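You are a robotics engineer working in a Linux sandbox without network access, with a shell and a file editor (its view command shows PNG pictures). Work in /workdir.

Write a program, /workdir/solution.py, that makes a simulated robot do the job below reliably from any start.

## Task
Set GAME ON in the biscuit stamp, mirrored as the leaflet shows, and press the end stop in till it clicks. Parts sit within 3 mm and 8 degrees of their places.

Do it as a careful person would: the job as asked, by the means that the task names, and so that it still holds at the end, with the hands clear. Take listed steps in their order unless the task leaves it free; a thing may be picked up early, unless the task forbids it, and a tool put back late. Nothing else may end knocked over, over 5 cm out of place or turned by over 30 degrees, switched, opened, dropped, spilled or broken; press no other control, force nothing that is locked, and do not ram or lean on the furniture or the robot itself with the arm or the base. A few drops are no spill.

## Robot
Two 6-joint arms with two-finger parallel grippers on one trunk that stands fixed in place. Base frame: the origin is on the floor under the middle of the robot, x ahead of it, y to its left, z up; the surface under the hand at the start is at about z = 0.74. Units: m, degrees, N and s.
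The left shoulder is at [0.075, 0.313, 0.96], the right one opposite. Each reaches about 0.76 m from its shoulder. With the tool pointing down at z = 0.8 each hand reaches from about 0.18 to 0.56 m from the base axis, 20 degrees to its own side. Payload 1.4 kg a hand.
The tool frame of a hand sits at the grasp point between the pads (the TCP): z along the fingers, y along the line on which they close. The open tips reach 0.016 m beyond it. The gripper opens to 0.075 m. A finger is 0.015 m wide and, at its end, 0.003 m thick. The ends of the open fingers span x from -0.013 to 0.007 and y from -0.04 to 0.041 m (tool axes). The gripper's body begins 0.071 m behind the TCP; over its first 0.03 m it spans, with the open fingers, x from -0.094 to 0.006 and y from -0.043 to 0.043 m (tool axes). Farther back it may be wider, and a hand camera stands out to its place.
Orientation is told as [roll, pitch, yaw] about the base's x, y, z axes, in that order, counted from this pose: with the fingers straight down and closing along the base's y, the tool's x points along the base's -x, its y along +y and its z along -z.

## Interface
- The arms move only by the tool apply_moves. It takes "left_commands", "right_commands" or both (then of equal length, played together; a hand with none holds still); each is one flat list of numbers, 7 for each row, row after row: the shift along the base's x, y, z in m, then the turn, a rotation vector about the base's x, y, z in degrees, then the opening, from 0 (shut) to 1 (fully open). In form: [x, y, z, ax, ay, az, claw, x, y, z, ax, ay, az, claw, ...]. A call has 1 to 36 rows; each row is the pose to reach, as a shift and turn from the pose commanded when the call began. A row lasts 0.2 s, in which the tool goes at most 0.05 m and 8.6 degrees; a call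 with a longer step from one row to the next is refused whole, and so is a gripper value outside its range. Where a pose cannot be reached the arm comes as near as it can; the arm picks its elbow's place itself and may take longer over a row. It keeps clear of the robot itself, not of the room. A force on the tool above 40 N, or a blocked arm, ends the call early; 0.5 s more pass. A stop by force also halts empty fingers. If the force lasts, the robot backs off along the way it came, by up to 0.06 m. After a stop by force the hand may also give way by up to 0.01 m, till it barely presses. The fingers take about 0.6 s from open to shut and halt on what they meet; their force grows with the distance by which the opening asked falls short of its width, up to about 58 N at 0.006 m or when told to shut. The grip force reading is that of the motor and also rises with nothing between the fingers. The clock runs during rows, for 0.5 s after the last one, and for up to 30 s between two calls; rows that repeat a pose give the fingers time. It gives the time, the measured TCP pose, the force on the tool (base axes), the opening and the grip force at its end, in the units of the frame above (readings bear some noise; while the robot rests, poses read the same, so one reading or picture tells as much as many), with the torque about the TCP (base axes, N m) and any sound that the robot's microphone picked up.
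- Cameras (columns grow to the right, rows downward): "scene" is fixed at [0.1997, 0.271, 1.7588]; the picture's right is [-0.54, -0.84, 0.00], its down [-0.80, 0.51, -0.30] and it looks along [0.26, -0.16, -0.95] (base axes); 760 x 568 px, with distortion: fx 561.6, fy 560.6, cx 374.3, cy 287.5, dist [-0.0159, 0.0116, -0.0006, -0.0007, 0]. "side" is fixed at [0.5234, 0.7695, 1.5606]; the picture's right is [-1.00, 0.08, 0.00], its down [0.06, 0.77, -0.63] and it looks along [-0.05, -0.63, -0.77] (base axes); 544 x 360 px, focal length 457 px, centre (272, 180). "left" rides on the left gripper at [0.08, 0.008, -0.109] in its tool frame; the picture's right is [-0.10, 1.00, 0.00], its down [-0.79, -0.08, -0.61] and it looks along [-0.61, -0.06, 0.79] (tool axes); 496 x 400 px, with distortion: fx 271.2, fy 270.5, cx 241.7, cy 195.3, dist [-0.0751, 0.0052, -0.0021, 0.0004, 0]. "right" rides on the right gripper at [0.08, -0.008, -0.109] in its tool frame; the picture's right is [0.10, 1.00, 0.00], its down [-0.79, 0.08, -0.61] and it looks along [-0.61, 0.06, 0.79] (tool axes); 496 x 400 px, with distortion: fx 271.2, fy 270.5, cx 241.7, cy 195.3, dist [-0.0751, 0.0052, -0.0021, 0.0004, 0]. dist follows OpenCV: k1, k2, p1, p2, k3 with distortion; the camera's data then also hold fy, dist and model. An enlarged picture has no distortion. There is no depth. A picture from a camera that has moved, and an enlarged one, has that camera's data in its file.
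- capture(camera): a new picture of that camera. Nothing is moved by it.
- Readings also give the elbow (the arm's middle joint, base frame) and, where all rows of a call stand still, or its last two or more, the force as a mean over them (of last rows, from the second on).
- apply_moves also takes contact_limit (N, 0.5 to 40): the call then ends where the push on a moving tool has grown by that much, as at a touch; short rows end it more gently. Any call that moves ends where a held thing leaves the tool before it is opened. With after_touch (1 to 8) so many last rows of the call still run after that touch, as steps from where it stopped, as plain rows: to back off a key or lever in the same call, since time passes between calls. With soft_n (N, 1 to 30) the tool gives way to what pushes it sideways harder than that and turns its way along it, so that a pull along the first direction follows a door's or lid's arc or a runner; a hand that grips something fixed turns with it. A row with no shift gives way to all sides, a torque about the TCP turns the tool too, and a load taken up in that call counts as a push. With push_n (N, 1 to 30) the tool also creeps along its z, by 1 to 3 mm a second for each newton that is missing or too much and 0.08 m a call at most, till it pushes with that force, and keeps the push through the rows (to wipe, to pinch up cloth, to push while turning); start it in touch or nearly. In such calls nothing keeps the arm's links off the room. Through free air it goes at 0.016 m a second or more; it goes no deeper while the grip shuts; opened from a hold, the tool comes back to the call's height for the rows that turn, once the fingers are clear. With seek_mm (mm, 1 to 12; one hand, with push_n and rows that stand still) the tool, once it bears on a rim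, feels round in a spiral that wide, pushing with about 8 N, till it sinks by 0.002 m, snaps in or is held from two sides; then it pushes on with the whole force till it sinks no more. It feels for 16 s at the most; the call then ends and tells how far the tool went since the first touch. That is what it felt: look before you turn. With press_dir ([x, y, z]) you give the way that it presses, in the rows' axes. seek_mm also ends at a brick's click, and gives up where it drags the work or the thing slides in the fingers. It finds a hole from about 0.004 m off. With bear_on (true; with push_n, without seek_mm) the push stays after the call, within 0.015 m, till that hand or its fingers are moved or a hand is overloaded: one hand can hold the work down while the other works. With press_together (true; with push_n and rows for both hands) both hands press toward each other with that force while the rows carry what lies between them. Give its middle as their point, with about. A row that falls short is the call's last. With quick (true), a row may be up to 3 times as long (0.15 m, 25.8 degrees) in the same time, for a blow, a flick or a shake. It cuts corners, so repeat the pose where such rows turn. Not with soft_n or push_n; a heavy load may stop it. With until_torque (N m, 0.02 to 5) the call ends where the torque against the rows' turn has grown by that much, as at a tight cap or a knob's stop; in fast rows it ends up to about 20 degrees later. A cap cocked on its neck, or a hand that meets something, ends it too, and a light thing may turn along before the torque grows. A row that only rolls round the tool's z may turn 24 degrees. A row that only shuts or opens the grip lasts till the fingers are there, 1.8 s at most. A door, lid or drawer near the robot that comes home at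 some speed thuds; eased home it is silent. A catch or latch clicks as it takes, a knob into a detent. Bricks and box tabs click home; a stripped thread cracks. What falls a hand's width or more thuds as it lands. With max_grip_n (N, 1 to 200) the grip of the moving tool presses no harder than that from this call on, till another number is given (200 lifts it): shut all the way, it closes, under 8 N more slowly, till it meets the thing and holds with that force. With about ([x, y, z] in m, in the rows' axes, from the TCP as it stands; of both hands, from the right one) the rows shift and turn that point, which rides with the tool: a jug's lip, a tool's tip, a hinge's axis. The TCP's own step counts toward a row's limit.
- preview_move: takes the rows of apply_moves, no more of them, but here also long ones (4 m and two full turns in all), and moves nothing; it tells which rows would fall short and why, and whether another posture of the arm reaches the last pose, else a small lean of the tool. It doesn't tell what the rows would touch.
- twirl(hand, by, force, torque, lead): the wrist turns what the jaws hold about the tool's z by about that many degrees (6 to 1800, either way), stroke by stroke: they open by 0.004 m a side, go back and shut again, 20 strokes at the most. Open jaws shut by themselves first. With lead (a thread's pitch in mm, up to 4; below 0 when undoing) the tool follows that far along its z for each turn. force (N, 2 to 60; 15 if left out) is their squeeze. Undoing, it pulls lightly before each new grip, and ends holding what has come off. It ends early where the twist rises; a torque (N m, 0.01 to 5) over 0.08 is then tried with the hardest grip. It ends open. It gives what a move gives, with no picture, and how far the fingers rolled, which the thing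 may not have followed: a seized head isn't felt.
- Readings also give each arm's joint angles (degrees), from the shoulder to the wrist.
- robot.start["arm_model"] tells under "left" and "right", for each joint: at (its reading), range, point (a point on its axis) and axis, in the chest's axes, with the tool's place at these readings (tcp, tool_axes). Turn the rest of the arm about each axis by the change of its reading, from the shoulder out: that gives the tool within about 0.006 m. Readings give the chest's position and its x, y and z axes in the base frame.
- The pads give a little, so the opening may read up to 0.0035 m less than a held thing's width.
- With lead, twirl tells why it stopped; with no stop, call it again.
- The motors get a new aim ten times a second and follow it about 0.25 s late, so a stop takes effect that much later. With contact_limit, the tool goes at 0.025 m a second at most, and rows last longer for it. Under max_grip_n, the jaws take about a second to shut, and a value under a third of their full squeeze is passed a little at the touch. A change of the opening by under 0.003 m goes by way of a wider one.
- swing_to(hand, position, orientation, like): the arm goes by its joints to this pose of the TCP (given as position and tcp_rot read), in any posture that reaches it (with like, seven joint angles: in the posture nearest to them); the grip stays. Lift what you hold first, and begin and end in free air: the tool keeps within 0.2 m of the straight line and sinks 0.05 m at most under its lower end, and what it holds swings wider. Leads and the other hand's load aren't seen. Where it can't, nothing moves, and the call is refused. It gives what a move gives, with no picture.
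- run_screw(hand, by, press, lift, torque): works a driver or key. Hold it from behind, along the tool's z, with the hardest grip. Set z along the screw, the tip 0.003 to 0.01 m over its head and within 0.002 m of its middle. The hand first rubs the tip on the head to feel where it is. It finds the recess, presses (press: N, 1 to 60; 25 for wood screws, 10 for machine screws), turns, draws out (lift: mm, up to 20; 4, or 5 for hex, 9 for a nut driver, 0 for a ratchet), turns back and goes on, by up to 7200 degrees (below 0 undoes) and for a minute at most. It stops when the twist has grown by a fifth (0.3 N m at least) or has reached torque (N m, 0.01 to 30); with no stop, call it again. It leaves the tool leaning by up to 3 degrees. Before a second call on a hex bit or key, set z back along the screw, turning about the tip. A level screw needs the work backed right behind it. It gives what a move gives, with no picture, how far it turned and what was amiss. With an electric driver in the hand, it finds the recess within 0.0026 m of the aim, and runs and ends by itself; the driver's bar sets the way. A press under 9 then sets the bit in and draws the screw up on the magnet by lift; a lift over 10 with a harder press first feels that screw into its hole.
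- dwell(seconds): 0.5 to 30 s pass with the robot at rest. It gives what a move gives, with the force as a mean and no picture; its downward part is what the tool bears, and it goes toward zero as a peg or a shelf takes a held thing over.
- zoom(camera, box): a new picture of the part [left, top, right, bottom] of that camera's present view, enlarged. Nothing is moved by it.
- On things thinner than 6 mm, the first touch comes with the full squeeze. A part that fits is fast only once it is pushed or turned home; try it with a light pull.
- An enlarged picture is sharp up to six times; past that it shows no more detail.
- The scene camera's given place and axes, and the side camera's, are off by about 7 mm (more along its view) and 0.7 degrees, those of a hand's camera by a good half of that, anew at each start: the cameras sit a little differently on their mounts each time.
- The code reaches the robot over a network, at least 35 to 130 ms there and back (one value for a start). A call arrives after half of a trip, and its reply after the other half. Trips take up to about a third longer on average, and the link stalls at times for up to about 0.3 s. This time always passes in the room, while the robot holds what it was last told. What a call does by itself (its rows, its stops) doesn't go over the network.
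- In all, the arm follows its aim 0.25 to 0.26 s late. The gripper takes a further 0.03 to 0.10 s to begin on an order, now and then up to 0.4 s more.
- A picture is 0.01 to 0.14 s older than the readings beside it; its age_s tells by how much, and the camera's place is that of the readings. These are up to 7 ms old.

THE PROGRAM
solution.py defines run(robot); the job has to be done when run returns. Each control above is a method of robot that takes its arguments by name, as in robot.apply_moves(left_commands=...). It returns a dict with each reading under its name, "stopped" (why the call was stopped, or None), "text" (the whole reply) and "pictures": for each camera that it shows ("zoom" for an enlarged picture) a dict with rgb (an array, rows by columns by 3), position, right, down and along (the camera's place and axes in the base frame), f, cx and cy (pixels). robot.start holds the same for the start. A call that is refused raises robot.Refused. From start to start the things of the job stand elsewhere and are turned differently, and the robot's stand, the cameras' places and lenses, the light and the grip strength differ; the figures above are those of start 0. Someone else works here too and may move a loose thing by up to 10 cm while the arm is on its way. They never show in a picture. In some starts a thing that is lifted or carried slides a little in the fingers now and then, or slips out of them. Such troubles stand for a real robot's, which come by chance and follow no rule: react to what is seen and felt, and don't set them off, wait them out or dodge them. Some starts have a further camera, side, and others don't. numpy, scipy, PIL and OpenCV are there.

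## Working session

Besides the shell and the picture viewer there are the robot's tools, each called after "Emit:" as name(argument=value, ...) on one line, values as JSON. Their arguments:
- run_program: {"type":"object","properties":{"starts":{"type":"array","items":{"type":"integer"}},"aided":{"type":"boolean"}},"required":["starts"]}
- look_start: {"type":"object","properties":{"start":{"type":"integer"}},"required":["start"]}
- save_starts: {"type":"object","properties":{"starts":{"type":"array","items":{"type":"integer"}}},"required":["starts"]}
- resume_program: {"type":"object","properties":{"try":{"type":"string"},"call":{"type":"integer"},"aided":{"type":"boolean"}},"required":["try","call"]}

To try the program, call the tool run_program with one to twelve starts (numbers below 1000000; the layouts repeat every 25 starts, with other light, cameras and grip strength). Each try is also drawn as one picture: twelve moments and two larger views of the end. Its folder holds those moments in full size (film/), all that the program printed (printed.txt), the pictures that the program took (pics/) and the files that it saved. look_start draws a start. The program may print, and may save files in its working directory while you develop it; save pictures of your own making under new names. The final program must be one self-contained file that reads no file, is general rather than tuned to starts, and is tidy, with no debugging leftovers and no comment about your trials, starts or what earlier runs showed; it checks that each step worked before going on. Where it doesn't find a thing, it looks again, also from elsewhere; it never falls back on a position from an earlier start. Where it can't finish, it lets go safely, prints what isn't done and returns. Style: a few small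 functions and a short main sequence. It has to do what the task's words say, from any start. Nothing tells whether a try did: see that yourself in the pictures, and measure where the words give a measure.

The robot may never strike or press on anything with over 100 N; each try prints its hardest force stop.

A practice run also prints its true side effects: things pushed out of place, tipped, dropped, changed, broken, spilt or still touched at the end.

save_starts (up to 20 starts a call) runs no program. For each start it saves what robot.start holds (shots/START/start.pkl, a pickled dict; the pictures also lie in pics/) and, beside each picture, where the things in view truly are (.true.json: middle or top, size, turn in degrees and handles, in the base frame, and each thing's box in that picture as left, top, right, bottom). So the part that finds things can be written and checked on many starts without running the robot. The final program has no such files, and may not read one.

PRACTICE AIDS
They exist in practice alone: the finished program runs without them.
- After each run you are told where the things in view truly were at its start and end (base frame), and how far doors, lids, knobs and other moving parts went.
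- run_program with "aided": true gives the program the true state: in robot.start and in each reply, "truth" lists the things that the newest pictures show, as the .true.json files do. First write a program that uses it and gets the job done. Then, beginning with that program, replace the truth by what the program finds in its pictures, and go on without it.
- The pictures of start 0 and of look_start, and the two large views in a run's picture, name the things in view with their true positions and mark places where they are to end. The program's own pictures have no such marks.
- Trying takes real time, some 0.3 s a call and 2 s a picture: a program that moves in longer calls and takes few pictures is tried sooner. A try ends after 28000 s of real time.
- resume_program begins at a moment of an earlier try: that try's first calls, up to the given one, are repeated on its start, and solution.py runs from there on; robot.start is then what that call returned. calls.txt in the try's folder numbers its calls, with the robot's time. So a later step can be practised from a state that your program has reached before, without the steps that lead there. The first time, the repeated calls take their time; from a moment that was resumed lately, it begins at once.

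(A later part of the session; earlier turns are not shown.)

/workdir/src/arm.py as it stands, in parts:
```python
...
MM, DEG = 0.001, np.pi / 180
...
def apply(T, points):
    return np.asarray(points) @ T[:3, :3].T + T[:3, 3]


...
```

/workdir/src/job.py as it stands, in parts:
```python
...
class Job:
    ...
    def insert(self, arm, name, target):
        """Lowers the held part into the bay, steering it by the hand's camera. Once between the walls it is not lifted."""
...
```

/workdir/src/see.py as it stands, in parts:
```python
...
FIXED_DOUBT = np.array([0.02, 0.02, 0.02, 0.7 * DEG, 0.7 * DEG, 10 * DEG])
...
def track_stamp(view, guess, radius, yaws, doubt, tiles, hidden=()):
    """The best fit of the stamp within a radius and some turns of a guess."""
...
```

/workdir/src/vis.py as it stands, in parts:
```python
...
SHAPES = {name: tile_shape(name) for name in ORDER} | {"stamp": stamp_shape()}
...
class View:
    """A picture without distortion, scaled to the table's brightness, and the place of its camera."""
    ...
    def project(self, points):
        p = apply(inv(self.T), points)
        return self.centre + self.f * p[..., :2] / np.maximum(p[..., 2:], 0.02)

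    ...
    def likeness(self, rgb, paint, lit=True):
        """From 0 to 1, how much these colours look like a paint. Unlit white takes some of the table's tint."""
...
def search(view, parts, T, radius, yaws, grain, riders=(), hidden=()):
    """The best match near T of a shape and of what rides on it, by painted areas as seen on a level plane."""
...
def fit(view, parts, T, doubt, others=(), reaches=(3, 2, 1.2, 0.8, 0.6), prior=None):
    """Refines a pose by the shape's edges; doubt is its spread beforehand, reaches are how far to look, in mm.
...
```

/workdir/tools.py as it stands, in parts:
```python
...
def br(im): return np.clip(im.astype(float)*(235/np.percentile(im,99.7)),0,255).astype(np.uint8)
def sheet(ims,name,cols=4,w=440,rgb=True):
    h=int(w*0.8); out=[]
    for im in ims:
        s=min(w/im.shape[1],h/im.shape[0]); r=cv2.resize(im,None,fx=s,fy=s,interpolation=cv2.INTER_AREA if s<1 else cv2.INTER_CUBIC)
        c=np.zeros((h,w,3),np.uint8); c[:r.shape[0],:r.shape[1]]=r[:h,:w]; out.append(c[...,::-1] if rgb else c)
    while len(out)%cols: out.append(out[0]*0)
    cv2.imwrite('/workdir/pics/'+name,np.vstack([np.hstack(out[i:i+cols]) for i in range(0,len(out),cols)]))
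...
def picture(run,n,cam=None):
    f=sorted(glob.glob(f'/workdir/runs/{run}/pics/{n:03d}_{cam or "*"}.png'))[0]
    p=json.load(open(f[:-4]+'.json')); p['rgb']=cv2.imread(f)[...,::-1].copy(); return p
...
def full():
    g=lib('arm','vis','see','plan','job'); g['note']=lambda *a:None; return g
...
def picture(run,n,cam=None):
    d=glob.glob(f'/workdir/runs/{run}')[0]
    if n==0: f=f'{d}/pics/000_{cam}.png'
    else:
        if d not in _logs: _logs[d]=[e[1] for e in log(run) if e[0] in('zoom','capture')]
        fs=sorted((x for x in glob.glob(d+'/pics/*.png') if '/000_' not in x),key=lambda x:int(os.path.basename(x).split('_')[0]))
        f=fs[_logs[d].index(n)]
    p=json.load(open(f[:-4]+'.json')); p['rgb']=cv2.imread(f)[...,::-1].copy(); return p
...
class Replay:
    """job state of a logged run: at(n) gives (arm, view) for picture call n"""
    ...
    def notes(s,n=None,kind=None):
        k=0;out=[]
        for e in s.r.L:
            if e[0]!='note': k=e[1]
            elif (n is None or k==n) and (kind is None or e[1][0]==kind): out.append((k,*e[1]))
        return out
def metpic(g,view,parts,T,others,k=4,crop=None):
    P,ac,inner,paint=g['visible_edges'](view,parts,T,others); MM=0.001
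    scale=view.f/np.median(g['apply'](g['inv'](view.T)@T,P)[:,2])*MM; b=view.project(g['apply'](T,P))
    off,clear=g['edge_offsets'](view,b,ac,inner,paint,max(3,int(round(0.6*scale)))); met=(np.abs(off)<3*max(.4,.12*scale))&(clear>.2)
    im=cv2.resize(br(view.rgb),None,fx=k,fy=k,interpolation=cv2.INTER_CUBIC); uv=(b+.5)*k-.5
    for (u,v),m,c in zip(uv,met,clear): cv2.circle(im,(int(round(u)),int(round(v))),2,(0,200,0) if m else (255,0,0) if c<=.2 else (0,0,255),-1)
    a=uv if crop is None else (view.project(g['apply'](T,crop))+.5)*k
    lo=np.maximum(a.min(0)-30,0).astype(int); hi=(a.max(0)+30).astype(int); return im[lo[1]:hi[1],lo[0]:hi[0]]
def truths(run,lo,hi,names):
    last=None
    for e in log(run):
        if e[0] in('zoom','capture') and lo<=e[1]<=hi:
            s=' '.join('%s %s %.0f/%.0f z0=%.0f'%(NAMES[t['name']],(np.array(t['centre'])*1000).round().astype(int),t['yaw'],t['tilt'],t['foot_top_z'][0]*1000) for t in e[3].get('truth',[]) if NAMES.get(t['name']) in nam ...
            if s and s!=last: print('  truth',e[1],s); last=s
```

```bash
cd /workdir && cat src/see.py; python3 lg.py 017_start82 258 330 | cut -c1-200 | head -60
```

```text
# ---------------------------------------------------------------- finding the parts

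TABLE, FLOOR, WALL = 0.74, 0.017, 0.0244
GRID = np.stack([*np.meshgrid(np.arange(0.24, 0.74, 0.002), np.arange(-0.54, 0.54, 0.002))], -1)
GRID = np.dstack([GRID, np.full(GRID.shape[:2], TABLE + 0.014)])
CUBE = np.array(list(itertools.product((-1, 1), repeat=3)))
FIXED_DOUBT = np.array([0.02, 0.02, 0.02, 0.7 * DEG, 0.7 * DEG, 10 * DEG])
FALLEN_DOUBT = np.array([0.02, 0.02, 0.003, 5 * DEG, 5 * DEG, 10 * DEG])
FIRST_DOUBT = np.array([0.01, 0.01, 0.01, 2.5 * DEG, 2.5 * DEG, 6 * DEG])
NEXT_DOUBT = np.array([0.004, 0.004, 0.0025, 0.8 * DEG, 0.8 * DEG, 2 * DEG])
SYMMETRIC = ("N", "O", "blank", "stop")


def slot(name):
    """Where a part ends up along the stamp."""
    return 0.071 if name == "stop" else -0.074 + 0.02 * ORDER.index(name)


def in_stamp(stamp, x, height=0.0):
    return stamp @ pose(p=(x, 0, FLOOR + height))


def rested(name, spot, R):
    """The pose of a tile that is turned over by R and lies on a spot."""
    lowest = (corners_of(SHAPES[name]) @ R[2]).min()
    return spot @ pose(R, (*-0.01 * R[:2, 2], -lowest))


def over_channel(stamp, T):
    x, y, _ = apply(inv(stamp), T[:3, 3])
    return abs(x) < 0.092 and abs(y) < 0.022


def at_lips(stamp, T):
    """Whether a part is at the stretch of the channel that can be entered only through the bay."""
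    return over_channel(stamp, T) and apply(inv(stamp), T[:3, 3])[0] < 0.064


def in_bay(name, stamp, T):
    """Whether a part stands on the bay's floor, the right way round."""
    at = inv(stamp) @ T
    along = abs(at[0, 0]) if name in SYMMETRIC else at[0, 0]
    return np.all(np.abs(at[:3, 3] - (0.071, 0, FLOOR)) < (0.007, 0.0035, 0.0045)) and min(along, at[2, 2]) > 0.985


class Camera:
    """A fixed camera, or one that rides on an arm."""

    def __init__(self, robot, name, arm=None):
        self.robot, self.name, self.arm = robot, name, arm
        self.wide = View(robot.start["pictures"][name])
        self.mount = inv(arm.T) @ self.wide.T if arm else None

    def place(self):
        return self.arm.T @ self.mount if self.arm else self.wide.T

    def capture(self):
        self.wide = View(self.robot.capture(camera=self.name)["pictures"][self.name], self.place(), self.wide)
        return self.wide

    def zoom(self, points):
        """An enlarged picture that holds these points."""
        self.wide.T, size = self.place(), np.array(self.wide.rgb.shape[1::-1])
        pixels = np.clip(self.wide.project(points), 0, size)
        half = size * np.clip(np.max(np.ptp(pixels, axis=0) / size) / 2, 1 / 12, 0.5)
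        centre = np.clip((pixels.min(0) + pixels.max(0)) / 2, half, size - half)
        reply = self.robot.zoom(camera=self.name, box=[int(round(v)) for v in (*centre - half, *centre + half)])
        return View(reply["pictures"]["zoom"], self.place(), self.wide)

    def level(self, stamp):
        """Shifts a fixed camera along its view till the stamp stands on the table, and gives the stamp's pose."""
        along = self.wide.T[:3, 2]
        step = np.r_[along * (TABLE - stamp[2, 3]) / along[2] * (self.arm is None), 0, 0, 0]
        self.wide.T = moved(self.wide.T, step)
        return moved(stamp, step)

    def calibrate(self):
        """Corrects where a hand's camera sits, by the open fingertips in its picture."""
        tips, shanks = finger_shape(Arm.SPAN, [TIP]), finger_shape(Arm.SPAN, [SHANK])
        view = self.zoom(apply(self.arm.T, CUBE * (0.01, 0.05, 0.015)))
        view.T, T, share = self.mount, np.eye(4), 0
        for reaches in ((9, 7, 5, 4, 3), (3, 2, 1.2), (0.8, 0.6, 0.6)):
            share, T = fit(view, tips, T, np.repeat([0.005, 0.4 * DEG], 3), [(shanks, T)], reaches, np.eye(4))
        note("calibrate", self.name, share, T[:3, 3] / MM)  # dbg
        if share > 0.52:
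            self.mount = inv(T) @ self.mount
        return share > 0.52


def blobs(view, paint):
    """Places on the table that show a tile's worth of a paint, the clearest first."""
    mask = view.likeness(view.sample(view.project(GRID)), paint).astype(np.float32)
    strength = cv2.GaussianBlur(mask, (0, 0), 4) - 1.3 * cv2.blur(mask, (35, 35))
    peaks = (strength == cv2.dilate(strength, np.ones((15, 15)))) & (strength > 0.1)
    return GRID[peaks][np.argsort(-strength[peaks])] - 0.014 * Z


def loaded(stamp, tiles):
    """The shapes of the tiles in the stamp; tiles tells where along it each one stands."""
    return [(SHAPES[name], in_stamp(stamp, x, 0.004 * (name == "stop"))) for name, x in tiles.items()]


def track_stamp(view, guess, radius, yaws, doubt, tiles, hidden=()):
    """The best fit of the stamp within a radius and some turns of a guess."""
    def refine(T, *stages):
        prior = T
        for reaches in stages:
            share, T = fit(view, SHAPES["stamp"], T, doubt, [*loaded(T, tiles), *hidden], reaches, prior)
        return share - min(0.02 * (difference(T, guess)[2] / doubt[2]) ** 2, 0.2), T

    best = refine(guess, (3, 2, 1.2, 0.8, 0.6))
    if best[0] < 0.8:
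        riders = [([box((-10, 10), (-11, 11), (7, 19), name)], in_stamp(pose(), x)) for name, x in tiles.items()]
        _, T = search(view, SHAPES["stamp"], guess, radius, yaws, 1.5 * MM, riders, hidden)
        for x in (0, -7, 7, -14, 14):
            if best[0] < 0.77:
                best = max(best, refine(T @ pose(p=x * MM * X), (7, 5, 4, 3), (2, 1.2, 0.8, 0.6)), key=first)
    return best


def bay_ahead(view, stamp):
    """How much more the lips over an empty channel break off toward x than at the other end."""
    xs = np.arange(-76, 77, 2) * MM
    lips = np.array([[(x, y, WALL) for x in xs] for y in (-0.0135, 0.0135)])
    shade = np.nan_to_num(view.sample(view.project(apply(stamp, lips))).mean(-1))
    change = np.minimum(np.abs(shade / (np.median(shade, axis=1)[:, None] + 1e-6) - 1), 1)
    return change[:, xs > 0.06].mean() - change[:, xs < -0.06].mean()


def find_stamp(camera, before, tiles):
    """The stamp's pose, or None. Its ends are told apart by the bay, and later by how it lay before."""
    def look(guess, ends):
        view = camera.zoom(apply(guess, CUBE * (0.11, 0.036, 0.02) + 0.018 * Z))
        yaw = np.arctan2(guess[1, 0], guess[0, 0])
        fits = [track_stamp(view, pose(turn((yaw + end) * Z), guess[:3, 3]), 0.012, np.arange(-6, 7, 1.5) * DEG, FIXED_DOUBT, tiles)
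                for end in ends]
        note("stamp", camera.name, [f[0] for f in fits], [bay_ahead(view, f[1]) for f in fits])  # dbg
        return max([fit for fit in fits if before is not None or bay_ahead(view, fit[1]) > 0.1], key=first, default=(0, None))

    share, T = (0, None) if before is None else look(before, [0])
    if share < 0.7:
        _, guess = search(camera.wide, SHAPES["stamp"], pose(p=(0.46, 0, TABLE)), 0.27, np.arange(0, 180, 5) * DEG, 2.5 * MM)
        ends = [0, np.pi] if before is None else [np.pi * (guess[:3, 0] @ before[:3, 0] < 0)]
        share, T = max((share, T), look(guess, ends), key=first)
    return camera.level(T) if share > 0.5 else None


def match_tile(view, name, guess, doubt, others, known=False):
    """How well a tile lying near a guess matches a view, and its pose. A known turn is favoured."""
    def match(T, radius, yaw, *starts):
        score, T = search(view, SHAPES[name], T, radius, (yaw + np.arange(-8, 9, 4)) * DEG, 0.6 * MM)
        share, T = max((fit(view, SHAPES[name], start, doubt, others) for start in (T, *starts)), key=first)
        return score + share, T

    score, T = match(guess, 0.012, 0, *(guess @ pose(p=x * MM * X) for x in (-3, 0, 3))) if known else (0, guess)
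    if score > 1.2:
        return score + 0.4, T
    _, found = search(view, SHAPES[name], guess, 0.012, np.arange(0, 360, 7.5) * DEG, 0.6 * MM)
    yaws = range(0, 180 if name in SYMMETRIC and guess[2, 2] > 0.9 else 360, 90)
    return max([(score + 0.4, T)] + [match(found, 0.006, yaw) for yaw in yaws], key=first)


def match_fallen(view, name, place, stamp, others):
    """The best match of a tile that has fallen over near a place, or onto the stamp."""
    turns = [turn(90 * DEG * Y), turn((119 if name == "stop" else 105) * DEG * X), turn(np.pi * Y)]
    spot = pose(p=view.on_level(place + 0.014 * Z, stamp[2, 3] + WALL + 0.014) - 0.014 * Z)
    if over_channel(stamp, spot):
        guesses = [rested(name, spot, R) for R in (np.eye(3), *turns)]
    else:
        guesses = [rested(name, pose(p=place), R) for R in turns]
    score, T = max((match_tile(view, name, guess, FALLEN_DOUBT, others) for guess in guesses), key=first)
    return score - 0.15, T


def find_tile(camera, name, stamp, tiles, last):
    """A tile's pose, on the table or in the stamp, or None. It is looked for first where it was left."""
    others = [(SHAPES["stamp"], stamp), *loaded(stamp, {other: x for other, x in tiles.items() if other != name})]
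    last = last if last is not None and last[2, 2] > 0.9 else None
    guesses = [] if last is None else [last]
    for place in blobs(camera.wide, name)[:5]:
        inside, on_top = (pose(stamp[:3, :3], camera.wide.on_level(place + 0.014 * Z, stamp[2, 3] + 0.014 + height) - 0.014 * Z)
                          for height in (FLOOR, WALL))
        guess = pose(p=place) if not over_channel(stamp, inside) else on_top if at_lips(stamp, inside) and name not in tiles else inside
        guesses += [guess] * (last is None or norm((guess - last)[:2, 3]) > 0.008)
    best, looks = (0.9, None), []
    for guess in guesses:
        doubt = FIXED_DOUBT * (1, 1, 0.05 if over_channel(stamp, guess) else 0.2, 1, 1, 1)
        known = guess is last or name in tiles and over_channel(stamp, guess)
        view = camera.zoom(apply(guess, CUBE * 0.03))
        match = match_tile(view, name, guess, doubt, others, known)
        note("tile", camera.name, name, *match)  # dbg
        best = max(best, match, key=first)
        looks.append((view, view.on_level(guess[:3, 3] + 0.014 * Z, TABLE + 0.014) - 0.014 * Z))
        if best[0] > 1.3:
            looks = looks[-1:] * bool(best[0] < 1.6)
            break
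    for view, place in looks:
        match = match_fallen(view, name, place, stamp, others)
        note("fallen", camera.name, name, *match)  # dbg
        best = max(best, match, key=first)
    return best[1]


def track_held(view, name, tool, T, others, settled):
    """The share of a held tile's edges that are met, and its pose: T, unless it has clearly slid or turned."""
    axes = np.kron(np.eye(2), tool[:3, :3])
    doubt = lambda slide, spin: axes @ np.diag(np.square([slide, 0.3 * MM, slide, 0.4 * DEG, spin, 0.4 * DEG])) @ axes.T
    share, near = fit(view, SHAPES[name], T, doubt(0.1 * MM, 0.2 * DEG) if settled else doubt(1 * MM, 1 * DEG), others,
                      (0.6,) if settled else (3, 2, 1.2, 0.8, 0.6))
    best = (share + 0.15, share, T if settled else near)
    for spin, spread in ((0, 0.5), (0, 5), (-8, 5), (8, 5)) if share < 0.6 else ():
        start = moved(T, np.r_[0, 0, 0, spin * DEG * tool[:3, 1]])
        share, far = fit(view, SHAPES[name], start, doubt(3 * MM, spread * DEG), others, (7, 5, 4, 3, 2, 1.2, 0.8, 0.6))
        unlikely = norm(difference(far, T) / np.repeat([14 * MM, 16 * DEG], 3)) ** 2
        best = max(best, (share * (share > 0.55) - unlikely, share, far), key=first)
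    return best[1:]
260 closing <1.5 1.1 3.6|10.5 0.1 -89.8> <3.0 0.0 2.7|10.0 -0.0 -90.0>
261 gap 19.80 20.00
272 stamp scene [0.95] [0.04]
273 tile scene blank 0.96 <237.2 164.5 740.1|-0.0 -0.0 106.0>
274 tile scene blank 0.89 <236.2 314.7 740.3|0.0 -0.0 115.3>
275 tile scene blank 0.85 <412.1 -10.5 740.0|-0.0 0.0 72.2>
276 tile scene blank 0.78 <526.4 -231.3 741.2|0.1 0.0 82.5>
277 tile scene blank 0.55 <252.2 -510.6 740.0|0.0 0.1 173.7>
277 fallen scene blank 0.99 <239.1 165.2 758.1|176.7 -0.1 -75.1>
277 fallen scene blank 0.88 <249.7 321.8 750.0|51.5 87.4 -103.2>
277 fallen scene blank 1.16 <408.4 -19.6 755.4|104.7 -0.3 161.2>
277 fallen scene blank 0.38 <524.2 -221.3 750.3|-64.2 86.8 -162.7>
277 fallen scene blank 0.57 <252.5 -507.8 757.5|-174.1 -4.9 -6.0>
277 survey blank <560.4 -13.4 740.0|0.3 -0.3 -171.6> <408.4 -19.6 755.4|104.7 -0.3 161.2> [14]
277 off blank [185.4 -16.0 -2.2 102.1 -24.8 -19.0]
277 plan blank 11.53 left <0.0 11.8 17.3|180.0 70.0 90.0> 0.00 <350.0 0.0 740.0|0.0 -0.0 20.0> False
280 see_tile blank 0.92 <402.8 -17.7 753.3|105.6 1.3 159.5> <-20.8 0.8 63.5|-108.7 -0.2 92.2> 0.72
282 see_tile blank 0.51 <403.5 -15.6 753.4|105.7 1.5 160.2> <-2.7 0.5 34.8|-110.1 -0.5 89.7> 0.75
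285 closing <11.9 0.5 17.2|-110.9 -0.4 89.9> <11.8 0.0 17.9|-110.0 0.0 90.0>
286 gap 19.60 20.00
298 stamp scene [0.95] [0.03]
299 tile scene blank 1.78 <354.9 -5.9 738.1|-0.1 0.6 18.3>
299 survey blank <560.4 -13.4 740.0|0.3 -0.2 -171.6> <354.9 -5.9 738.1|-0.1 0.6 18.3> [13]
299 off blank [236.2 -37.3 -19.6 0.5 -0.2 -170.1]
299 plan blank 0.87 right <-1.9 0.0 29.0|180.0 20.0 180.0> 0.00 <490.0 -23.7 760.8|-0.3 0.2 8.4> True
302 see_tile blank 1.00 <345.5 19.2 741.0|3.9 0.4 18.7> <25.1 5.8 76.4|-176.1 -20.2 179.4> 0.63
304 see_tile blank 1.00 <347.5 15.3 741.1|4.3 0.4 18.8> <12.9 -5.6 46.9|-179.4 -20.0 179.8> 0.70
306 see_tile blank 1.00 <347.9 15.2 741.7|4.5 0.4 19.0> <11.6 -0.4 42.9|-179.2 -19.5 179.9> 0.74
309 closing <7.8 -0.1 28.0|-179.1 -19.3 179.9> <6.9 0.0 27.2|180.0 -20.0 180.0>
310 gap 21.80 22.00
312 see_held blank 0.64 <7.6 0.2 27.4|-179.9 -20.2 -179.9> [-0.5 0.2 -0.6 -0.1 0.2 0.1]
314 see_stamp 0.94 <555.5 4.5 741.6|-4.1 -0.1 -171.8>
316 see_stamp 0.91 <556.4 3.5 745.0|-4.5 0.2 -171.5>
316 see_held blank 0.67 <7.6 0.2 27.4|-179.9 -20.2 -179.9> [0.0 -0.0 -0.0 0.0 0.0 0.0]
316 miss [1.5 0.4 11.5 0.7 -0.8 -0.6] 14.98
321 see_stamp 0.95 <556.5 3.4 745.1|-4.6 0.6 -171.4>
321 see_held blank 0.62 <7.6 0.2 27.4|-179.9 -20.2 -179.9> [0.0 0.0 -0.0 0.0 0.0 0.0]
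321 miss [-0.8 -0.1 7.0 0.7 -0.8 0.4] 10.51
323 see_stamp 0.94 <556.8 3.2 745.4|-4.6 0.8 -171.5>
323 miss [0.4 0.1 2.3 0.5 -0.9 0.0] 5.79
327 see_stamp 0.96 <556.9 2.8 745.4|-4.5 0.9 -171.6>
327 miss [0.1 -0.2 -2.5 0.2 -0.8 0.0] 1.01
```

```bash
cd /workdir && cat src/vis.py; cat src/dev.py; cat tools.py | head -120
```

```text
# ---------------------------------------------------------------- shapes (in mm)

class Part:
    """A convex piece of one paint."""

    def __init__(self, corners, paint):
        hull = ConvexHull(np.array(corners, float) * MM)
        self.corners, self.paint = hull.points[hull.vertices], paint
        self.planes = np.unique(hull.equations.round(7), axis=0)
        edges = [hull.points[np.delete(facet, k)] for i, facet in enumerate(hull.simplices)
                 for k, other in enumerate(hull.neighbors[i])
                 if other > i and hull.equations[i, :3] @ hull.equations[other, :3] < 0.99]
        counts = [int(norm(b - a) / (2 * MM if norm(b - a) > 0.05 else 0.8 * MM)) for a, b in edges]
        self.marks = np.array([(a + (b - a) * (i + 0.5) / count, (b - a) / norm(b - a))
                               for (a, b), count in zip(edges, counts) for i in range(count)])

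    def hit(self, origin, rays):
        """Distances along the rays to this piece (inf at a miss) and how much it faces up there."""
        slope = self.planes[:, :3] @ rays.T + 1e-12
        reach = -(self.planes[:, :3] @ origin + self.planes[:, 3])[:, None] / slope
        entry = np.where(slope < 0, reach, -np.inf)
        near, far = entry.max(0), np.where(slope > 0, reach, np.inf).min(0)
        return np.where((near <= far) & (near > 0), near, np.inf), self.planes[entry.argmax(0), 2]


def box(xs, ys, zs, paint, bevel=0.0):
    corners = np.array(list(itertools.product(xs, ys, zs)), float)
    inward = np.sign(corners.mean(0) - corners) * bevel
    return Part(np.vstack([corners + inward * (1 - axis) for axis in (X, Y, Z)]), paint)


def prism(outline, span, axis, paint):
    return Part([np.insert(np.array(corner, float), axis, end) for corner in outline for end in span], paint)


GLYPHS = {"N": "10001 11001 11001 10101 10011 10011 10001", "O": "01110 10001 10001 10001 10001 10001 01110",
          "E": "11111 10000 10000 11110 10000 10000 11111", "M": "10001 11011 10101 10101 10001 10001 10001",
          "A": "01110 10001 10001 11111 10001 10001 10001", "G": "01110 10001 10000 10111 10001 10001 01111"}


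def tile_shape(name):
    """A tile or the end stop; a letter is mirrored, with its head toward y."""
    if name == "stop":
        return [box((-12, 12), (-15, 15), (0, 7), name, 1), box((-12, 12), (-8.9, 8.9), (5, 18), name, 1)]
    foot = [(a * x, b * y) for a in (-1, 1) for b in (-1, 1) for x, y in ((10, 13.8), (8.8, 15))]
    parts = [prism(foot, (0, 2.6), 2, name), box((-10, 10), (-11, 11), (2.6, 18), name, 0.5)]
    for row, dots in enumerate(GLYPHS.get(name, "").split()):
        for run in re.finditer("1+", dots):
            parts.append(box((2.5 - np.array(run.span())) * 3, (np.array([3.5, 2.5]) - row) * 2.71, (18, 21), "letter"))
    return parts


def stamp_shape():
    """The stamp, with its bay toward x."""
    parts = [box((-100, 100), (-26, 26), (0, 14), "wood", 1.5), box((-89, 89), (-20.65, 20.65), (14, 17), "white"),
             prism([(84, 17), (89, 17), (89, 24.4), (85.8, 24.4), (84, 22.6)], (-20.65, 20.65), 1, "white")]
    for s in (-1, 1):
        bay_wall = np.array([(15.7, 17), (20.65, 17), (20.65, 24.4), (17.5, 24.4), (15.7, 22.6)]) * (s, 1)
        lip = np.array([(-84, 15.7), (57.8, 15.7), (57.8, 13.05), (53.8, 11.55), (-84, 11.55)]) * (1, s)
        parts += [box((-84, 57.8), (s * 15.7, s * 20.65), (17, 24.4), "white"),
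                  prism(bay_wall, (57.8, 84), 0, "white"), prism(lip, (21.5, 24.4), 2, "white")]
    return parts + [box((-89, -84), (-20.65, 20.65), (17, 32), "white")]


TIP = np.array([(6, 0, 16), (6, 2.3, 16), (6, 2.9, 15.4), (-4.7, 0, 16), (-4.7, 2.3, 16),
                (6, 0, -4), (6, 6.3, -4), (-25.3, 0, -4), (-25.3, 2, -4)])
SHANK = np.vstack([TIP[5:], [(6, 0, -50), (6, 24, -50), (-66, 0, -50), (-66, 6, -50)]])


def finger_shape(gap, pieces=(TIP, SHANK)):
    return [Part((piece + gap / MM / 2 * Y) * (1, s, 1), "finger") for piece in pieces for s in (-1, 1)]


ORDER = ("N", "O", "blank", "E", "M", "A", "G", "stop")
SHAPES = {name: tile_shape(name) for name in ORDER} | {"stamp": stamp_shape()}


# ---------------------------------------------------------------- pictures

HUES = {name: np.reshape(pale_and_deep, (2, 2)) for name, pale_and_deep in {
    "N": (0.2, -0.33, 0.42, -0.68), "O": (-0.3, -0.27, -0.65, -0.5), "E": (-0.38, 0.47, -0.85, 0.95),
    "M": (0.5, -0.18, 0.88, -0.38), "A": (0.53, 0.55, 0.74, 1.6), "G": (0.8, 0.13, 1.4, 0.3),
    "stop": (0.16, 0.88, 0.23, 1.7), "teal": (-0.8, 0.04, -1.05, 0.05), "wood": (0.35, 0.4, 0.4, 0.5),
    "table": (0.18, 0.39, 0.21, 0.45), "white": (0.02, 0.09, 0.03, 0.1)}.items()}
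UNLIT = {"white": np.array([(0.02, 0.09), (0.08, 0.25)]), "wood": np.array([(0.18, 0.21), (0.4, 0.5)])}
DARK = ("blank", "finger")


def hue(rgb):
    """The ratios of red to green and of green to blue, for colours measured against the table's brightness."""
    logs = np.log(np.maximum(rgb, 0) + 0.04)
    return logs[..., :2] - logs[..., 1:]


def ramp(value, low, high):
    return np.clip((value - low) / (high - low), 0, 1)


def fill(image, pixels, value):
    cv2.fillConvexPoly(image, cv2.convexHull((pixels * 16).astype(np.int32)), value, shift=4)


class View:
    """A picture without distortion, scaled to the table's brightness, and the place of its camera."""

    def __init__(self, picture, T=None, wide=None):
        rgb, self.f, self.centre = picture["rgb"], picture["f"], np.array([picture["cx"], picture["cy"]]) - 0.5
        axes = np.array([picture[key] for key in ("right", "down", "along")]).T
        self.T = pose(turn(turn_vector(axes)), picture["position"]) if T is None else T
        if "dist" in picture:
            lens = lambda fy: np.array([[self.f, 0, self.centre[0]], [0, fy, self.centre[1]], [0, 0, 1]])
            rgb = cv2.undistort(rgb, lens(picture["fy"]), np.array(picture["dist"], float), None, lens(self.f))
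        rgb = cv2.GaussianBlur(rgb.astype(np.float32), (0, 0), 0.6)
        sample = rgb[::4, ::4].reshape(-1, 3)
        tints = hue(sample / max(np.percentile(sample, 70), 1)) - HUES["table"][0]
        table = np.linalg.norm(tints, axis=1) < 0.16
        if table.mean() > 0.1:
            self.cast, self.light = np.median(tints[table], axis=0), np.median(sample[table].mean(1))
        else:
            self.cast, self.light = (wide.cast, wide.light) if wide else (np.zeros(2), max(np.median(sample), 1))
        self.rgb = rgb / np.float32(self.light)

    def project(self, points):
        p = apply(inv(self.T), points)
        return self.centre + self.f * p[..., :2] / np.maximum(p[..., 2:], 0.02)

    def rays(self, pixels):
        flat = (np.asarray(pixels) - self.centre) / self.f
        return np.concatenate([flat, np.ones_like(flat[..., :1])], -1) @ self.T[:3, :3].T

    def on_level(self, points, height):
        """Where these points seem to lie on a level plane."""
        eye = self.T[:3, 3]
        return eye + (points - eye) * (height - eye[2]) / np.minimum(points[..., 2:] - eye[2], -MM)

    def sample(self, pixels, hidden=()):
        """The colours at these pixels; nan outside the picture and behind the hidden shapes."""
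        rgb, pixels = self.rgb.copy() if hidden else self.rgb, pixels.astype(np.float32)
        for part, T in placed(hidden):
            fill(rgb, self.project(apply(T, part.corners)), (np.nan,) * 3)
        return cv2.remap(rgb, pixels[..., 0], pixels[..., 1], cv2.INTER_LINEAR, borderValue=(np.nan,) * 3)

    def likeness(self, rgb, paint, lit=True):
        """From 0 to 1, how much these colours look like a paint. Unlit white takes some of the table's tint."""
        shade, tint = rgb.mean(-1), hue(rgb) - self.cast
        if paint in DARK:
            return np.nan_to_num(ramp(shade, 0.68, 0.36) * ramp(np.linalg.norm(tint - (0.05, 0.1), axis=-1), 0.5, 0.35))
        paint = "white" if paint == "letter" else paint
        away = {}
        for name, (pale, deep) in (HUES if lit else HUES | UNLIT).items():
            depth = np.clip((tint - pale) @ (deep - pale) / norm(deep - pale) ** 2, 0, 1)
            away[name] = np.linalg.norm(tint - pale - depth[..., None] * (deep - pale), axis=-1)
        lead = away.pop(paint) - np.min(list(away.values()), axis=0)
        bright = ramp(shade, 0.45, 0.7) if paint == "white" and lit else 1
        return np.nan_to_num(ramp(lead, 0.08, -0.08) * bright)


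# ---------------------------------------------------------------- fitting shapes to pictures

def placed(shapes):
    return [(part, T) for parts, T in shapes for part in parts]


def corners_of(parts):
    return np.vstack([part.corners for part in parts])


def search(view, parts, T, radius, yaws, grain, riders=(), hidden=()):
    """The best match near T of a shape and of what rides on it, by painted areas as seen on a level plane."""
    pieces = [(part.paint, apply(at, part.corners)) for part, at in placed([(parts, pose()), *riders])]
    corners = apply(T, corners_of(parts))
    middle = (corners.min(0) + corners.max(0)) / 2
    size, level = np.linalg.norm((corners - middle)[:, :2], axis=1).max(), middle[2] + 0.2 * np.ptp(corners[:, 2])
    slant = norm((view.T[:3, 3] - middle)[:2]) / (view.T[2, 3] - level)
    if T[:3, 2] @ (view.T[:3, 3] - middle) < 0:
        pieces.reverse()
    half, slack = int((size + 0.006 + 0.016 * min(abs(slant), 3)) / grain), int(radius / grain)
    steps = np.arange(-half - slack, half + slack + 1) * grain
    grid = np.stack([*np.meshgrid(middle[0] + steps, middle[1] + steps), np.full((len(steps),) * 2, level)], -1)
    rgb = view.sample(view.project(grid), hidden)
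    paints = list(dict.fromkeys(paint for paint, _ in pieces))
    masks = [view.likeness(rgb, paint).astype(np.float32) for paint in paints]
    weights = np.array([1 if any(part.paint == paint for part in parts) else 0.5 for paint in paints])
    shown = np.isfinite(rgb[..., 0]).astype(np.float32)

    def mean_over(mask, area):
        total = lambda image: cv2.matchTemplate(image, area.astype(np.float32), cv2.TM_CCORR)
        return total(mask) / np.maximum(area.sum() if shown.all() else total(shown), 0.4 * area.sum() + 1)

    best = (-np.inf, T)
    for yaw in yaws:
        turned = pose(turn(yaw * Z), middle) @ pose(p=-middle) @ T
        drawn, scores = np.zeros((2 * half + 1,) * 2, np.uint8), []
        for paint, points in pieces:
            fill(drawn, (view.on_level(apply(turned, points), level) - middle)[:, :2] / grain + half, paints.index(paint) + 1)
        for k, mask in enumerate(masks):
            inside = drawn == k + 1
            near = cv2.distanceTransform((~inside).astype(np.uint8), cv2.DIST_L2, 3) * grain < 0.002 + 0.06 * size
            outside = (drawn > 0 if paints[k] == "letter" else near) & ~inside
            scores.append(mean_over(mask, inside) - mean_over(mask, outside))
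        areas = np.bincount(drawn.ravel(), minlength=len(masks) + 1)[1:]
        score = np.average(scores, axis=0, weights=weights * np.minimum(areas * (grain / 0.008) ** 2, 1) + 1e-6)
        _, top, _, at = cv2.minMaxLoc(score.astype(np.float32))
        if top > best[0]:
            best = (top, moved(turned, np.r_[(np.array(at) - slack) * grain, 0, 0, 0, 0]))
    return best


def first_hits(view, pieces, pixels):
    """For each pixel: how far off the first piece is, which one it is (-1 for none), and how much it faces up."""
    rays, count = view.rays(pixels), len(pixels)
    ranges, which, up = np.full(count, 9.0), np.full(count, -1), np.zeros(count)
    for k, (part, T) in enumerate(pieces):
        outline = view.project(apply(T, part.corners))
        near = np.flatnonzero(np.all((pixels > outline.min(0) - 1) & (pixels < outline.max(0) + 1), axis=1))
        distance, facing = part.hit(apply(inv(T), view.T[:3, 3]), rays[near] @ T[:3, :3])
        closer = distance < ranges[near]
        ranges[near[closer]], which[near[closer]], up[near[closer]] = distance[closer], k, facing[closer]
    return ranges, which, up


def visible_edges(view, parts, T, others):
    """Points on the visible edges of a shape's main paint, the ways out across them, and which ones are inner edges.
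    A tile's top shows no colour when it is seen at a glancing angle."""
    main = next(part.paint for part in parts if part.paint != "wood")
    points, along = np.vstack([part.marks for part in parts if part.paint != "wood"]).transpose(1, 0, 2)
    pixels = view.project(apply(T, points))
    across = (view.project(apply(T, points + along * MM)) - pixels)[:, ::-1] * (1, -1)
    across /= np.linalg.norm(across, axis=1)[:, None] + 1e-9
    depth = apply(inv(view.T) @ T, points)[:, 2]
    aside = across * (0.03 * MM * view.f / depth)[:, None]
    hits = first_hits(view, placed([(parts, T), *others]), np.vstack([pixels - aside, pixels + aside, pixels]))
    ranges, which, up = (values.reshape(3, -1) for values in hits)
    hidden = (which >= len(parts)) & ((ranges < depth + 1 * MM) | (main == "white"))
    inside = np.all((pixels > 3) & (pixels < np.array(view.rgb.shape[1::-1]) - 4), axis=1) & (depth > 0.03)
    seen = inside & (ranges[2] > depth - 0.02 * MM) & ~hidden[0] & ~hidden[1]
    painted = np.isin(which[:2], [k for k, part in enumerate(parts) if part.paint == main])
    if main == "white":
        (a, b), jump = painted, np.abs(ranges[0] - ranges[1]) > 2 * MM
        top_a = np.where(jump, ranges[0] < ranges[1], up[0] > up[1])
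        inner = a & b & (jump | (np.abs(up[0] - up[1]) > 0.5)) & (np.where(top_a, up[0], up[1]) > 0.99)
        flip = np.where(inner, ~top_a, b)
    else:
        eye = apply(inv(T), view.T[:3, 3])
        a, b = painted & ~((up[:2] > 0.3) & (eye[2] - points[:, 2] < 0.33 * norm(eye)))
        inner, flip = (a != b) & painted.all(0), b
    keep = seen & ((a != b) | inner)
    return points[keep], np.where(flip[:, None], -across, across)[keep], inner[keep], main


def edge_offsets(view, pixels, across, inner, paint, reach):
    """How far across each point the picture's edge lies, in pixels, and how clear it is."""
    steps = np.arange(-reach - 3, reach + 4)
    sideways = across[:, ::-1] * (1, -1)
    lines = pixels[:, None] + steps[:, None] * across[:, None]
    rgb = sum(view.sample(lines + k * sideways[:, None]) for k in (-1, 0, 1)) / 3
    like, shade = view.likeness(rgb, paint), np.nan_to_num(rgb.mean(2))
    change = np.nan_to_num(rgb[:, 2:-4] - rgb[:, 4:-2])
    if paint in DARK:
        gate = ramp(like[:, :-6], 0, 0.6) * ramp(shade[:, 6:] / (shade[:, :-6] + 0.02), 1.1, 1.5)
        gate *= np.maximum(ramp(shade[:, 6:], 0.34, 0.46), inner[:, None])
    elif paint == "white":
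        either = view.likeness(rgb, paint, lit=False)
        gate = np.where(inner[:, None], like[:, :-6] * either[:, 6:] * (change.sum(2) > 0),
                        np.clip(either[:, :-6] - either[:, 6:] * ramp(shade[:, 6:], 0.3, 0.45), 0, 1))
    else:
        gate = np.clip(like[:, :-6] - like[:, 6:] * ~inner[:, None], 0, 1)
    strength = np.linalg.norm(change, axis=2)
    peak = np.zeros_like(gate, bool)
    peak[:, 1:-1] = (strength[:, 1:-1] >= strength[:, :-2]) & (strength[:, 1:-1] > strength[:, 2:])
    contrast = np.minimum(strength / (0.2 + 0.8 * shade[:, 3:-3]), 0.5)
    score = peak * gate * contrast * np.exp(-0.7 * (steps[3:-3] / reach) ** 2)
    k, every = np.clip(score.argmax(1), 1, 2 * reach - 1), np.arange(len(pixels))
    left, middle, right = (strength[every, k + i] for i in (-1, 0, 1))
    fraction = np.clip(0.5 * (right - left) / np.maximum(2 * middle - left - right, 1e-6), -0.5, 0.5)
    return k - reach + fraction, ramp(score[every, k], 0.04, 0.15)


def fit(view, parts, T, doubt, others=(), reaches=(3, 2, 1.2, 0.8, 0.6), prior=None):
    """Refines a pose by the shape's edges; doubt is its spread beforehand, reaches are how far to look, in mm.
    Gives the share of the edges met, taken for the direction in which it is worst, and the pose."""
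    prior = T if prior is None else prior
    known = np.diag(1 / np.square(doubt)) if np.ndim(doubt) == 1 else np.linalg.inv(doubt)
    for reach in reaches:
        points, across, inner, paint = visible_edges(view, parts, T, others)
        if len(points) < 12:
            return 0.0, prior
        scale = view.f / np.median(apply(inv(view.T) @ T, points)[:, 2]) * MM
        begin = view.project(apply(T, points))
        offset, clear = edge_offsets(view, begin, across, inner, paint, max(3, int(round(reach * scale))))
        clear *= ~inner | (reach < 2.5)
        measure = lambda at: np.sum((view.project(apply(at, points)) - begin) * across, axis=1)
        J = np.stack([measure(moved(T, step * 1e-5)) / 1e-5 for step in np.eye(6)], 1)
        floor = max(0.4, 0.12 * scale)
        for width in np.geomspace(max(reach * scale, 2 * floor), max(0.25 * reach * scale, floor), 6):
            miss = offset - measure(T)
            weight = clear / (1 + (miss / width) ** 2) ** 2 / (4 * floor) ** 2
            information = known + J.T @ (J * weight[:, None])
            T = moved(T, np.linalg.solve(information, J.T @ (weight * miss) + known @ difference(prior, T)))
    met = (np.abs(offset - measure(T)) < 3 * floor) & (clear > 0.2)
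    ways = J[:, :2] / (np.linalg.norm(J[:, :2], axis=1)[:, None] + 1e-9) * np.where(inner, 0.4, 1)[:, None]
    shares = eigvalsh(ways.T @ (ways * met[:, None]) + 4 * met.mean() * np.eye(2), ways.T @ ways + 4 * np.eye(2))
    return shares[0], T


import pickle, time
LOG = []
_run = run


def note(*a):
    LOG.append(("note", a))


class _Proxy:
    def __init__(s, r):
        s.r, s.start, s.Refused, s.n = r, r.start, r.Refused, 0
        LOG.append(("start", 0, {}, s.strip(r.start)))

    def strip(s, rep):
        out = dict(rep)
        out["pictures"] = {c: {k: v for k, v in p.items() if k != "rgb"} for c, p in (rep.get("pictures") or {}).items()}
        return out

    def __getattr__(s, n):
        def f(**k):
            s.n += 1
            rep = getattr(s.r, n)(**k)
            LOG.append((n, s.n, k, s.strip(rep)))
            return rep
        return f


def run(robot):
    try:
        _run(_Proxy(robot))
    finally:
        pickle.dump(LOG, open("log.pkl", "wb"))
import cv2, numpy as np, pickle
def br(im): return np.clip(im.astype(float)*(235/np.percentile(im,99.7)),0,255).astype(np.uint8)
def sheet(ims,name,cols=4,w=440,rgb=True):
    h=int(w*0.8); out=[]
    for im in ims:
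        s=min(w/im.shape[1],h/im.shape[0]); r=cv2.resize(im,None,fx=s,fy=s,interpolation=cv2.INTER_AREA if s<1 else cv2.INTER_CUBIC)
        c=np.zeros((h,w,3),np.uint8); c[:r.shape[0],:r.shape[1]]=r[:h,:w]; out.append(c[...,::-1] if rgb else c)
    while len(out)%cols: out.append(out[0]*0)
    cv2.imwrite('/workdir/pics/'+name,np.vstack([np.hstack(out[i:i+cols]) for i in range(0,len(out),cols)]))
def lib(*names):
    g={}
    exec(compile(''.join(open(f'/workdir/src/{n}.py').read() for n in names),'lib','exec'),g)
    return g
NAMES={'purple letter tile':'N','blue letter tile':'O','blank tile':'blank','green letter tile':'E','pink letter tile':'M','orange letter tile':'A','red letter tile':'G','end stop':'stop','biscuit stamp':'stamp'}
def overlay(g,view,items,crop=True,k=3):
    im=cv2.resize(br(view.rgb),None,fx=k,fy=k,interpolation=cv2.INTER_CUBIC); allp=[]
    for parts,T,others in items:
        P,ac,inner,_=g['visible_edges'](view,parts,T,others)
        if not len(P): continue
        uv=(view.project(g['apply'](T,P))+.5)*k-.5; allp.append(uv)
        for (u,v),i in zip(uv,inner): cv2.circle(im,(int(round(u)),int(round(v))),2,(255,0,0) if i else (0,255,255),-1)
    if crop and allp:
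        a=np.vstack(allp); lo=np.maximum(a.min(0)-40,0).astype(int); hi=(a.max(0)+40).astype(int); im=im[lo[1]:hi[1],lo[0]:hi[0]]
    return im
np.set_printoptions(precision=2,suppress=True,linewidth=220)
import json,glob,os
def picture(run,n,cam=None):
    f=sorted(glob.glob(f'/workdir/runs/{run}/pics/{n:03d}_{cam or "*"}.png'))[0]
    p=json.load(open(f[:-4]+'.json')); p['rgb']=cv2.imread(f)[...,::-1].copy(); return p
def log(run): return pickle.load(open(glob.glob(f'/workdir/runs/{run}')[0]+'/log.pkl','rb'))
def full():
    g=lib('arm','vis','see','plan','job'); g['note']=lambda *a:None; return g
_logs={}
def picture(run,n,cam=None):
    d=glob.glob(f'/workdir/runs/{run}')[0]
    if n==0: f=f'{d}/pics/000_{cam}.png'
    else:
        if d not in _logs: _logs[d]=[e[1] for e in log(run) if e[0] in('zoom','capture')]
        fs=sorted((x for x in glob.glob(d+'/pics/*.png') if '/000_' not in x),key=lambda x:int(os.path.basename(x).split('_')[0]))
        f=fs[_logs[d].index(n)]
    p=json.load(open(f[:-4]+'.json')); p['rgb']=cv2.imread(f)[...,::-1].copy(); return p
def sub(f,a,b):
    f='/workdir/src/'+f+'.py'; s=open(f).read(); assert s.count(a)==1,(f,a,s.count(a)); open(f,'w').write(s.replace(a,b))
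class Fake:
    def __init__(s,run):
        s.run=run; s.L=log(run); s.start=dict(s.L[0][3]); s.start['pictures']={c:picture(run,0,c) for c in s.start['pictures']}
    def zoom(s,**k): return {'pictures':{'zoom':picture(s.run,s.n)}}
    def capture(s,camera): return {'pictures':{camera:picture(s.run,s.n)}}
class Replay:
    """job state of a logged run: at(n) gives (arm, view) for picture call n"""
    def __init__(s,g,run):
        s.g=g; s.r=Fake(run); s.job=g['Job'](s.r); n=0
        for e in s.r.L:
            if e[0]=='zoom': n=e[1]
            if e[0]=='note' and e[1][0]=='calibrate' and e[1][2]>0.52:
                arm=s.sync(n); s.job.eyes[arm].calibrate()
    def sync(s,n):
        last=[e for e in s.r.L if e[0] in('apply_moves','swing_to','dwell') and e[1]<n][-1]
        for a in s.job.arms: a.read(last[3])
        s.r.n=n; cam=[e for e in s.r.L if e[0] in('zoom','capture') and e[1]==n][0][2]['camera']
        return {a.hand:a for a in s.job.arms}.get(cam)
    def at(s,n):
        arm=s.sync(n); return arm,s.job.eyes[arm].zoom(np.eye(3))
    def notes(s,n=None,kind=None):
        k=0;out=[]
        for e in s.r.L:
            if e[0]!='note': k=e[1]
            elif (n is None or k==n) and (kind is None or e[1][0]==kind): out.append((k,*e[1]))
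        return out
def metpic(g,view,parts,T,others,k=4,crop=None):
    P,ac,inner,paint=g['visible_edges'](view,parts,T,others); MM=0.001
    scale=view.f/np.median(g['apply'](g['inv'](view.T)@T,P)[:,2])*MM; b=view.project(g['apply'](T,P))
    off,clear=g['edge_offsets'](view,b,ac,inner,paint,max(3,int(round(0.6*scale)))); met=(np.abs(off)<3*max(.4,.12*scale))&(clear>.2)
    im=cv2.resize(br(view.rgb),None,fx=k,fy=k,interpolation=cv2.INTER_CUBIC); uv=(b+.5)*k-.5
    for (u,v),m,c in zip(uv,met,clear): cv2.circle(im,(int(round(u)),int(round(v))),2,(0,200,0) if m else (255,0,0) if c<=.2 else (0,0,255),-1)
    a=uv if crop is None else (view.project(g['apply'](T,crop))+.5)*k
    lo=np.maximum(a.min(0)-30,0).astype(int); hi=(a.max(0)+30).astype(int); return im[lo[1]:hi[1],lo[0]:hi[0]]
def truths(run,lo,hi,names):
    last=None
    for e in log(run):
        if e[0] in('zoom','capture') and lo<=e[1]<=hi:
            s=' '.join('%s %s %.0f/%.0f z0=%.0f'%(NAMES[t['name']],(np.array(t['centre'])*1000).round().astype(int),t['yaw'],t['tilt'],t['foot_top_z'][0]*1000) for t in e[3].get('truth',[]) if NAMES.get(t['name']) in names)
            if s and s!=last: print('  truth',e[1],s); last=s
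```

```bash
cd /workdir && cat v3.py; cat > /tmp/a.py <<'E'
import sys; sys.path.insert(0,'/workdir')
from tools import *
truths('017_start82',148,300,['blank'])
g=full()
R=Replay(g,'017_start82')
ims=[]
for n in (150,192,275,299):
    p=picture('017_start82',n); ims.append(br(p['rgb']))
sheet(ims,'a.png',cols=2,w=560)
E
OMP_NUM_THREADS=1 python3 /tmp/a.py
```

```text
from tools import *
import sys
g=full(); globals().update(g); ims=[]
for a in sys.argv[1:]:
    run,n=a.split(':'); n=int(n); R=Replay(g,run); L=R.r.L
    cap=[e[1] for e in L if e[0]=='capture' and e[1]<n][-1]
    sv=[x for x in R.notes(None,'survey') if x[0]>=n][0]; name,stamp,tile=sv[2:5]
    wide=View(picture(run,cap)); view=View(picture(run,n),None,wide)
    # camera level shift
    cam=Camera(R.r,'scene'); 
    for x in R.notes(None,'stamp'):
        pass
    view.T=view.T.copy()
    zs=[x[0] for x in R.notes(None,'stamp') if x[0]<n][-1]
    v0=View(picture(run,zs),None,wide); s,T=track_stamp(v0,stamp,0.012,np.arange(-6,7,1.5)*DEG,FIXED_DOUBT,{})
    view.T[:3,3]+=stamp[:3,3]-T[:3,3]
    ims.append(overlay(g,view,[(SHAPES[name],tile,[(SHAPES['stamp'],stamp)])],crop=False,k=2))
sheet(ims,'a.png',2,900)
  truth 148 blank [623 152 749] -114/0 z0=740
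  truth 190 blank [346  20 749] -158/0 z0=740
  truth 271 blank [408  -2 753] 160/105 z0=736
  truth 297 blank [352   5 749] 18/0 z0=740
```

View /workdir/pics/a.png

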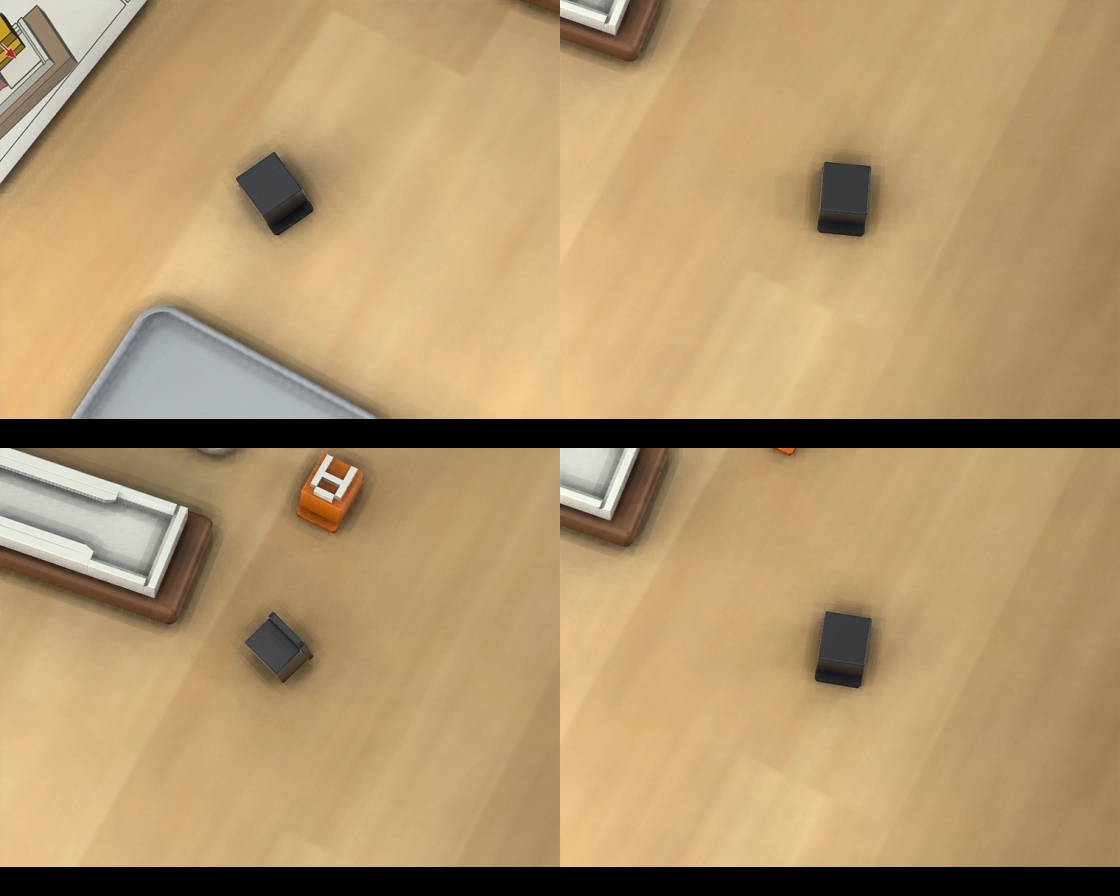

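```bash
cd /workdir && cat > /tmp/a.py <<'E'
import sys; sys.path.insert(0,'/workdir')
from tools import *
g=full(); globals().update(g)
run='017_start82'
R=Replay(g,run); L=R.r.L
ims=[]
for n in (150,192):
    cap=[e[1] for e in L if e[0]=='capture' and e[1]<n][-1]
    sv=[x for x in R.notes(None,'survey') if x[0]>=n][0]; name,stamp,tile=sv[2:5]
    wide=View(picture(run,cap)); view=View(picture(run,n),None,wide)
    zs=[x[0] for x in R.notes(None,'stamp') if x[0]<n][-1]
    v0=View(picture(run,zs),None,wide); s,T=track_stamp(v0,stamp,0.012,np.arange(-6,7,1.5)*DEG,FIXED_DOUBT,{})
    view.T[:3,3]+=stamp[:3,3]-T[:3,3]
    up=R.notes(n,'tile')[0][-1]
    for T in (up,tile):
        sc,_=search(view,SHAPES[name],T,0.003,np.zeros(1),0.6*MM)
        sh,T2=fit(view,SHAPES[name],T,FIXED_DOUBT*(1,1,.2,1,1,1),[],(0.6,))
        print(n,sc,sh)
        ims.append(metpic(g,view,SHAPES[name],T2,[],k=5))
    c=view.project(apply(up,0.009*Z)).astype(int)
    like=view.likeness(view.rgb,'blank')
    ims.append(np.dstack([(like[c[1]-70:c[1]+70,c[0]-70:c[0]+70]*255).astype(np.uint8)]*3))
    if n==192:
        print(view.rgb[c[1]-10:c[1]+50:3,c[0]])
sheet(ims,'a.png',3,500)
E
OMP_NUM_THREADS=1 python3 /tmp/a.py
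```

```text
150 0.769643247127533 0.5907891407701596
150 0.7611625790596008 0.6272708779827098
192 0.7952285408973694 0.6922775060724065
192 0.7903454303741455 0.7166728823129788
[[0.37 0.37 0.38]
 [0.37 0.37 0.38]
 [0.36 0.37 0.38]
 [0.37 0.37 0.39]
 [0.36 0.37 0.38]
 [0.37 0.37 0.38]
 [0.37 0.37 0.38]
 [0.36 0.37 0.39]
 [0.36 0.36 0.38]
 [0.36 0.37 0.38]
 [0.37 0.38 0.4 ]
 [0.42 0.42 0.44]
 [0.35 0.32 0.28]
 [0.36 0.31 0.25]
 [0.33 0.28 0.22]
 [0.26 0.23 0.19]
 [0.19 0.17 0.17]
 [0.15 0.16 0.16]
 [0.17 0.17 0.18]
 [0.19 0.19 0.22]]
```

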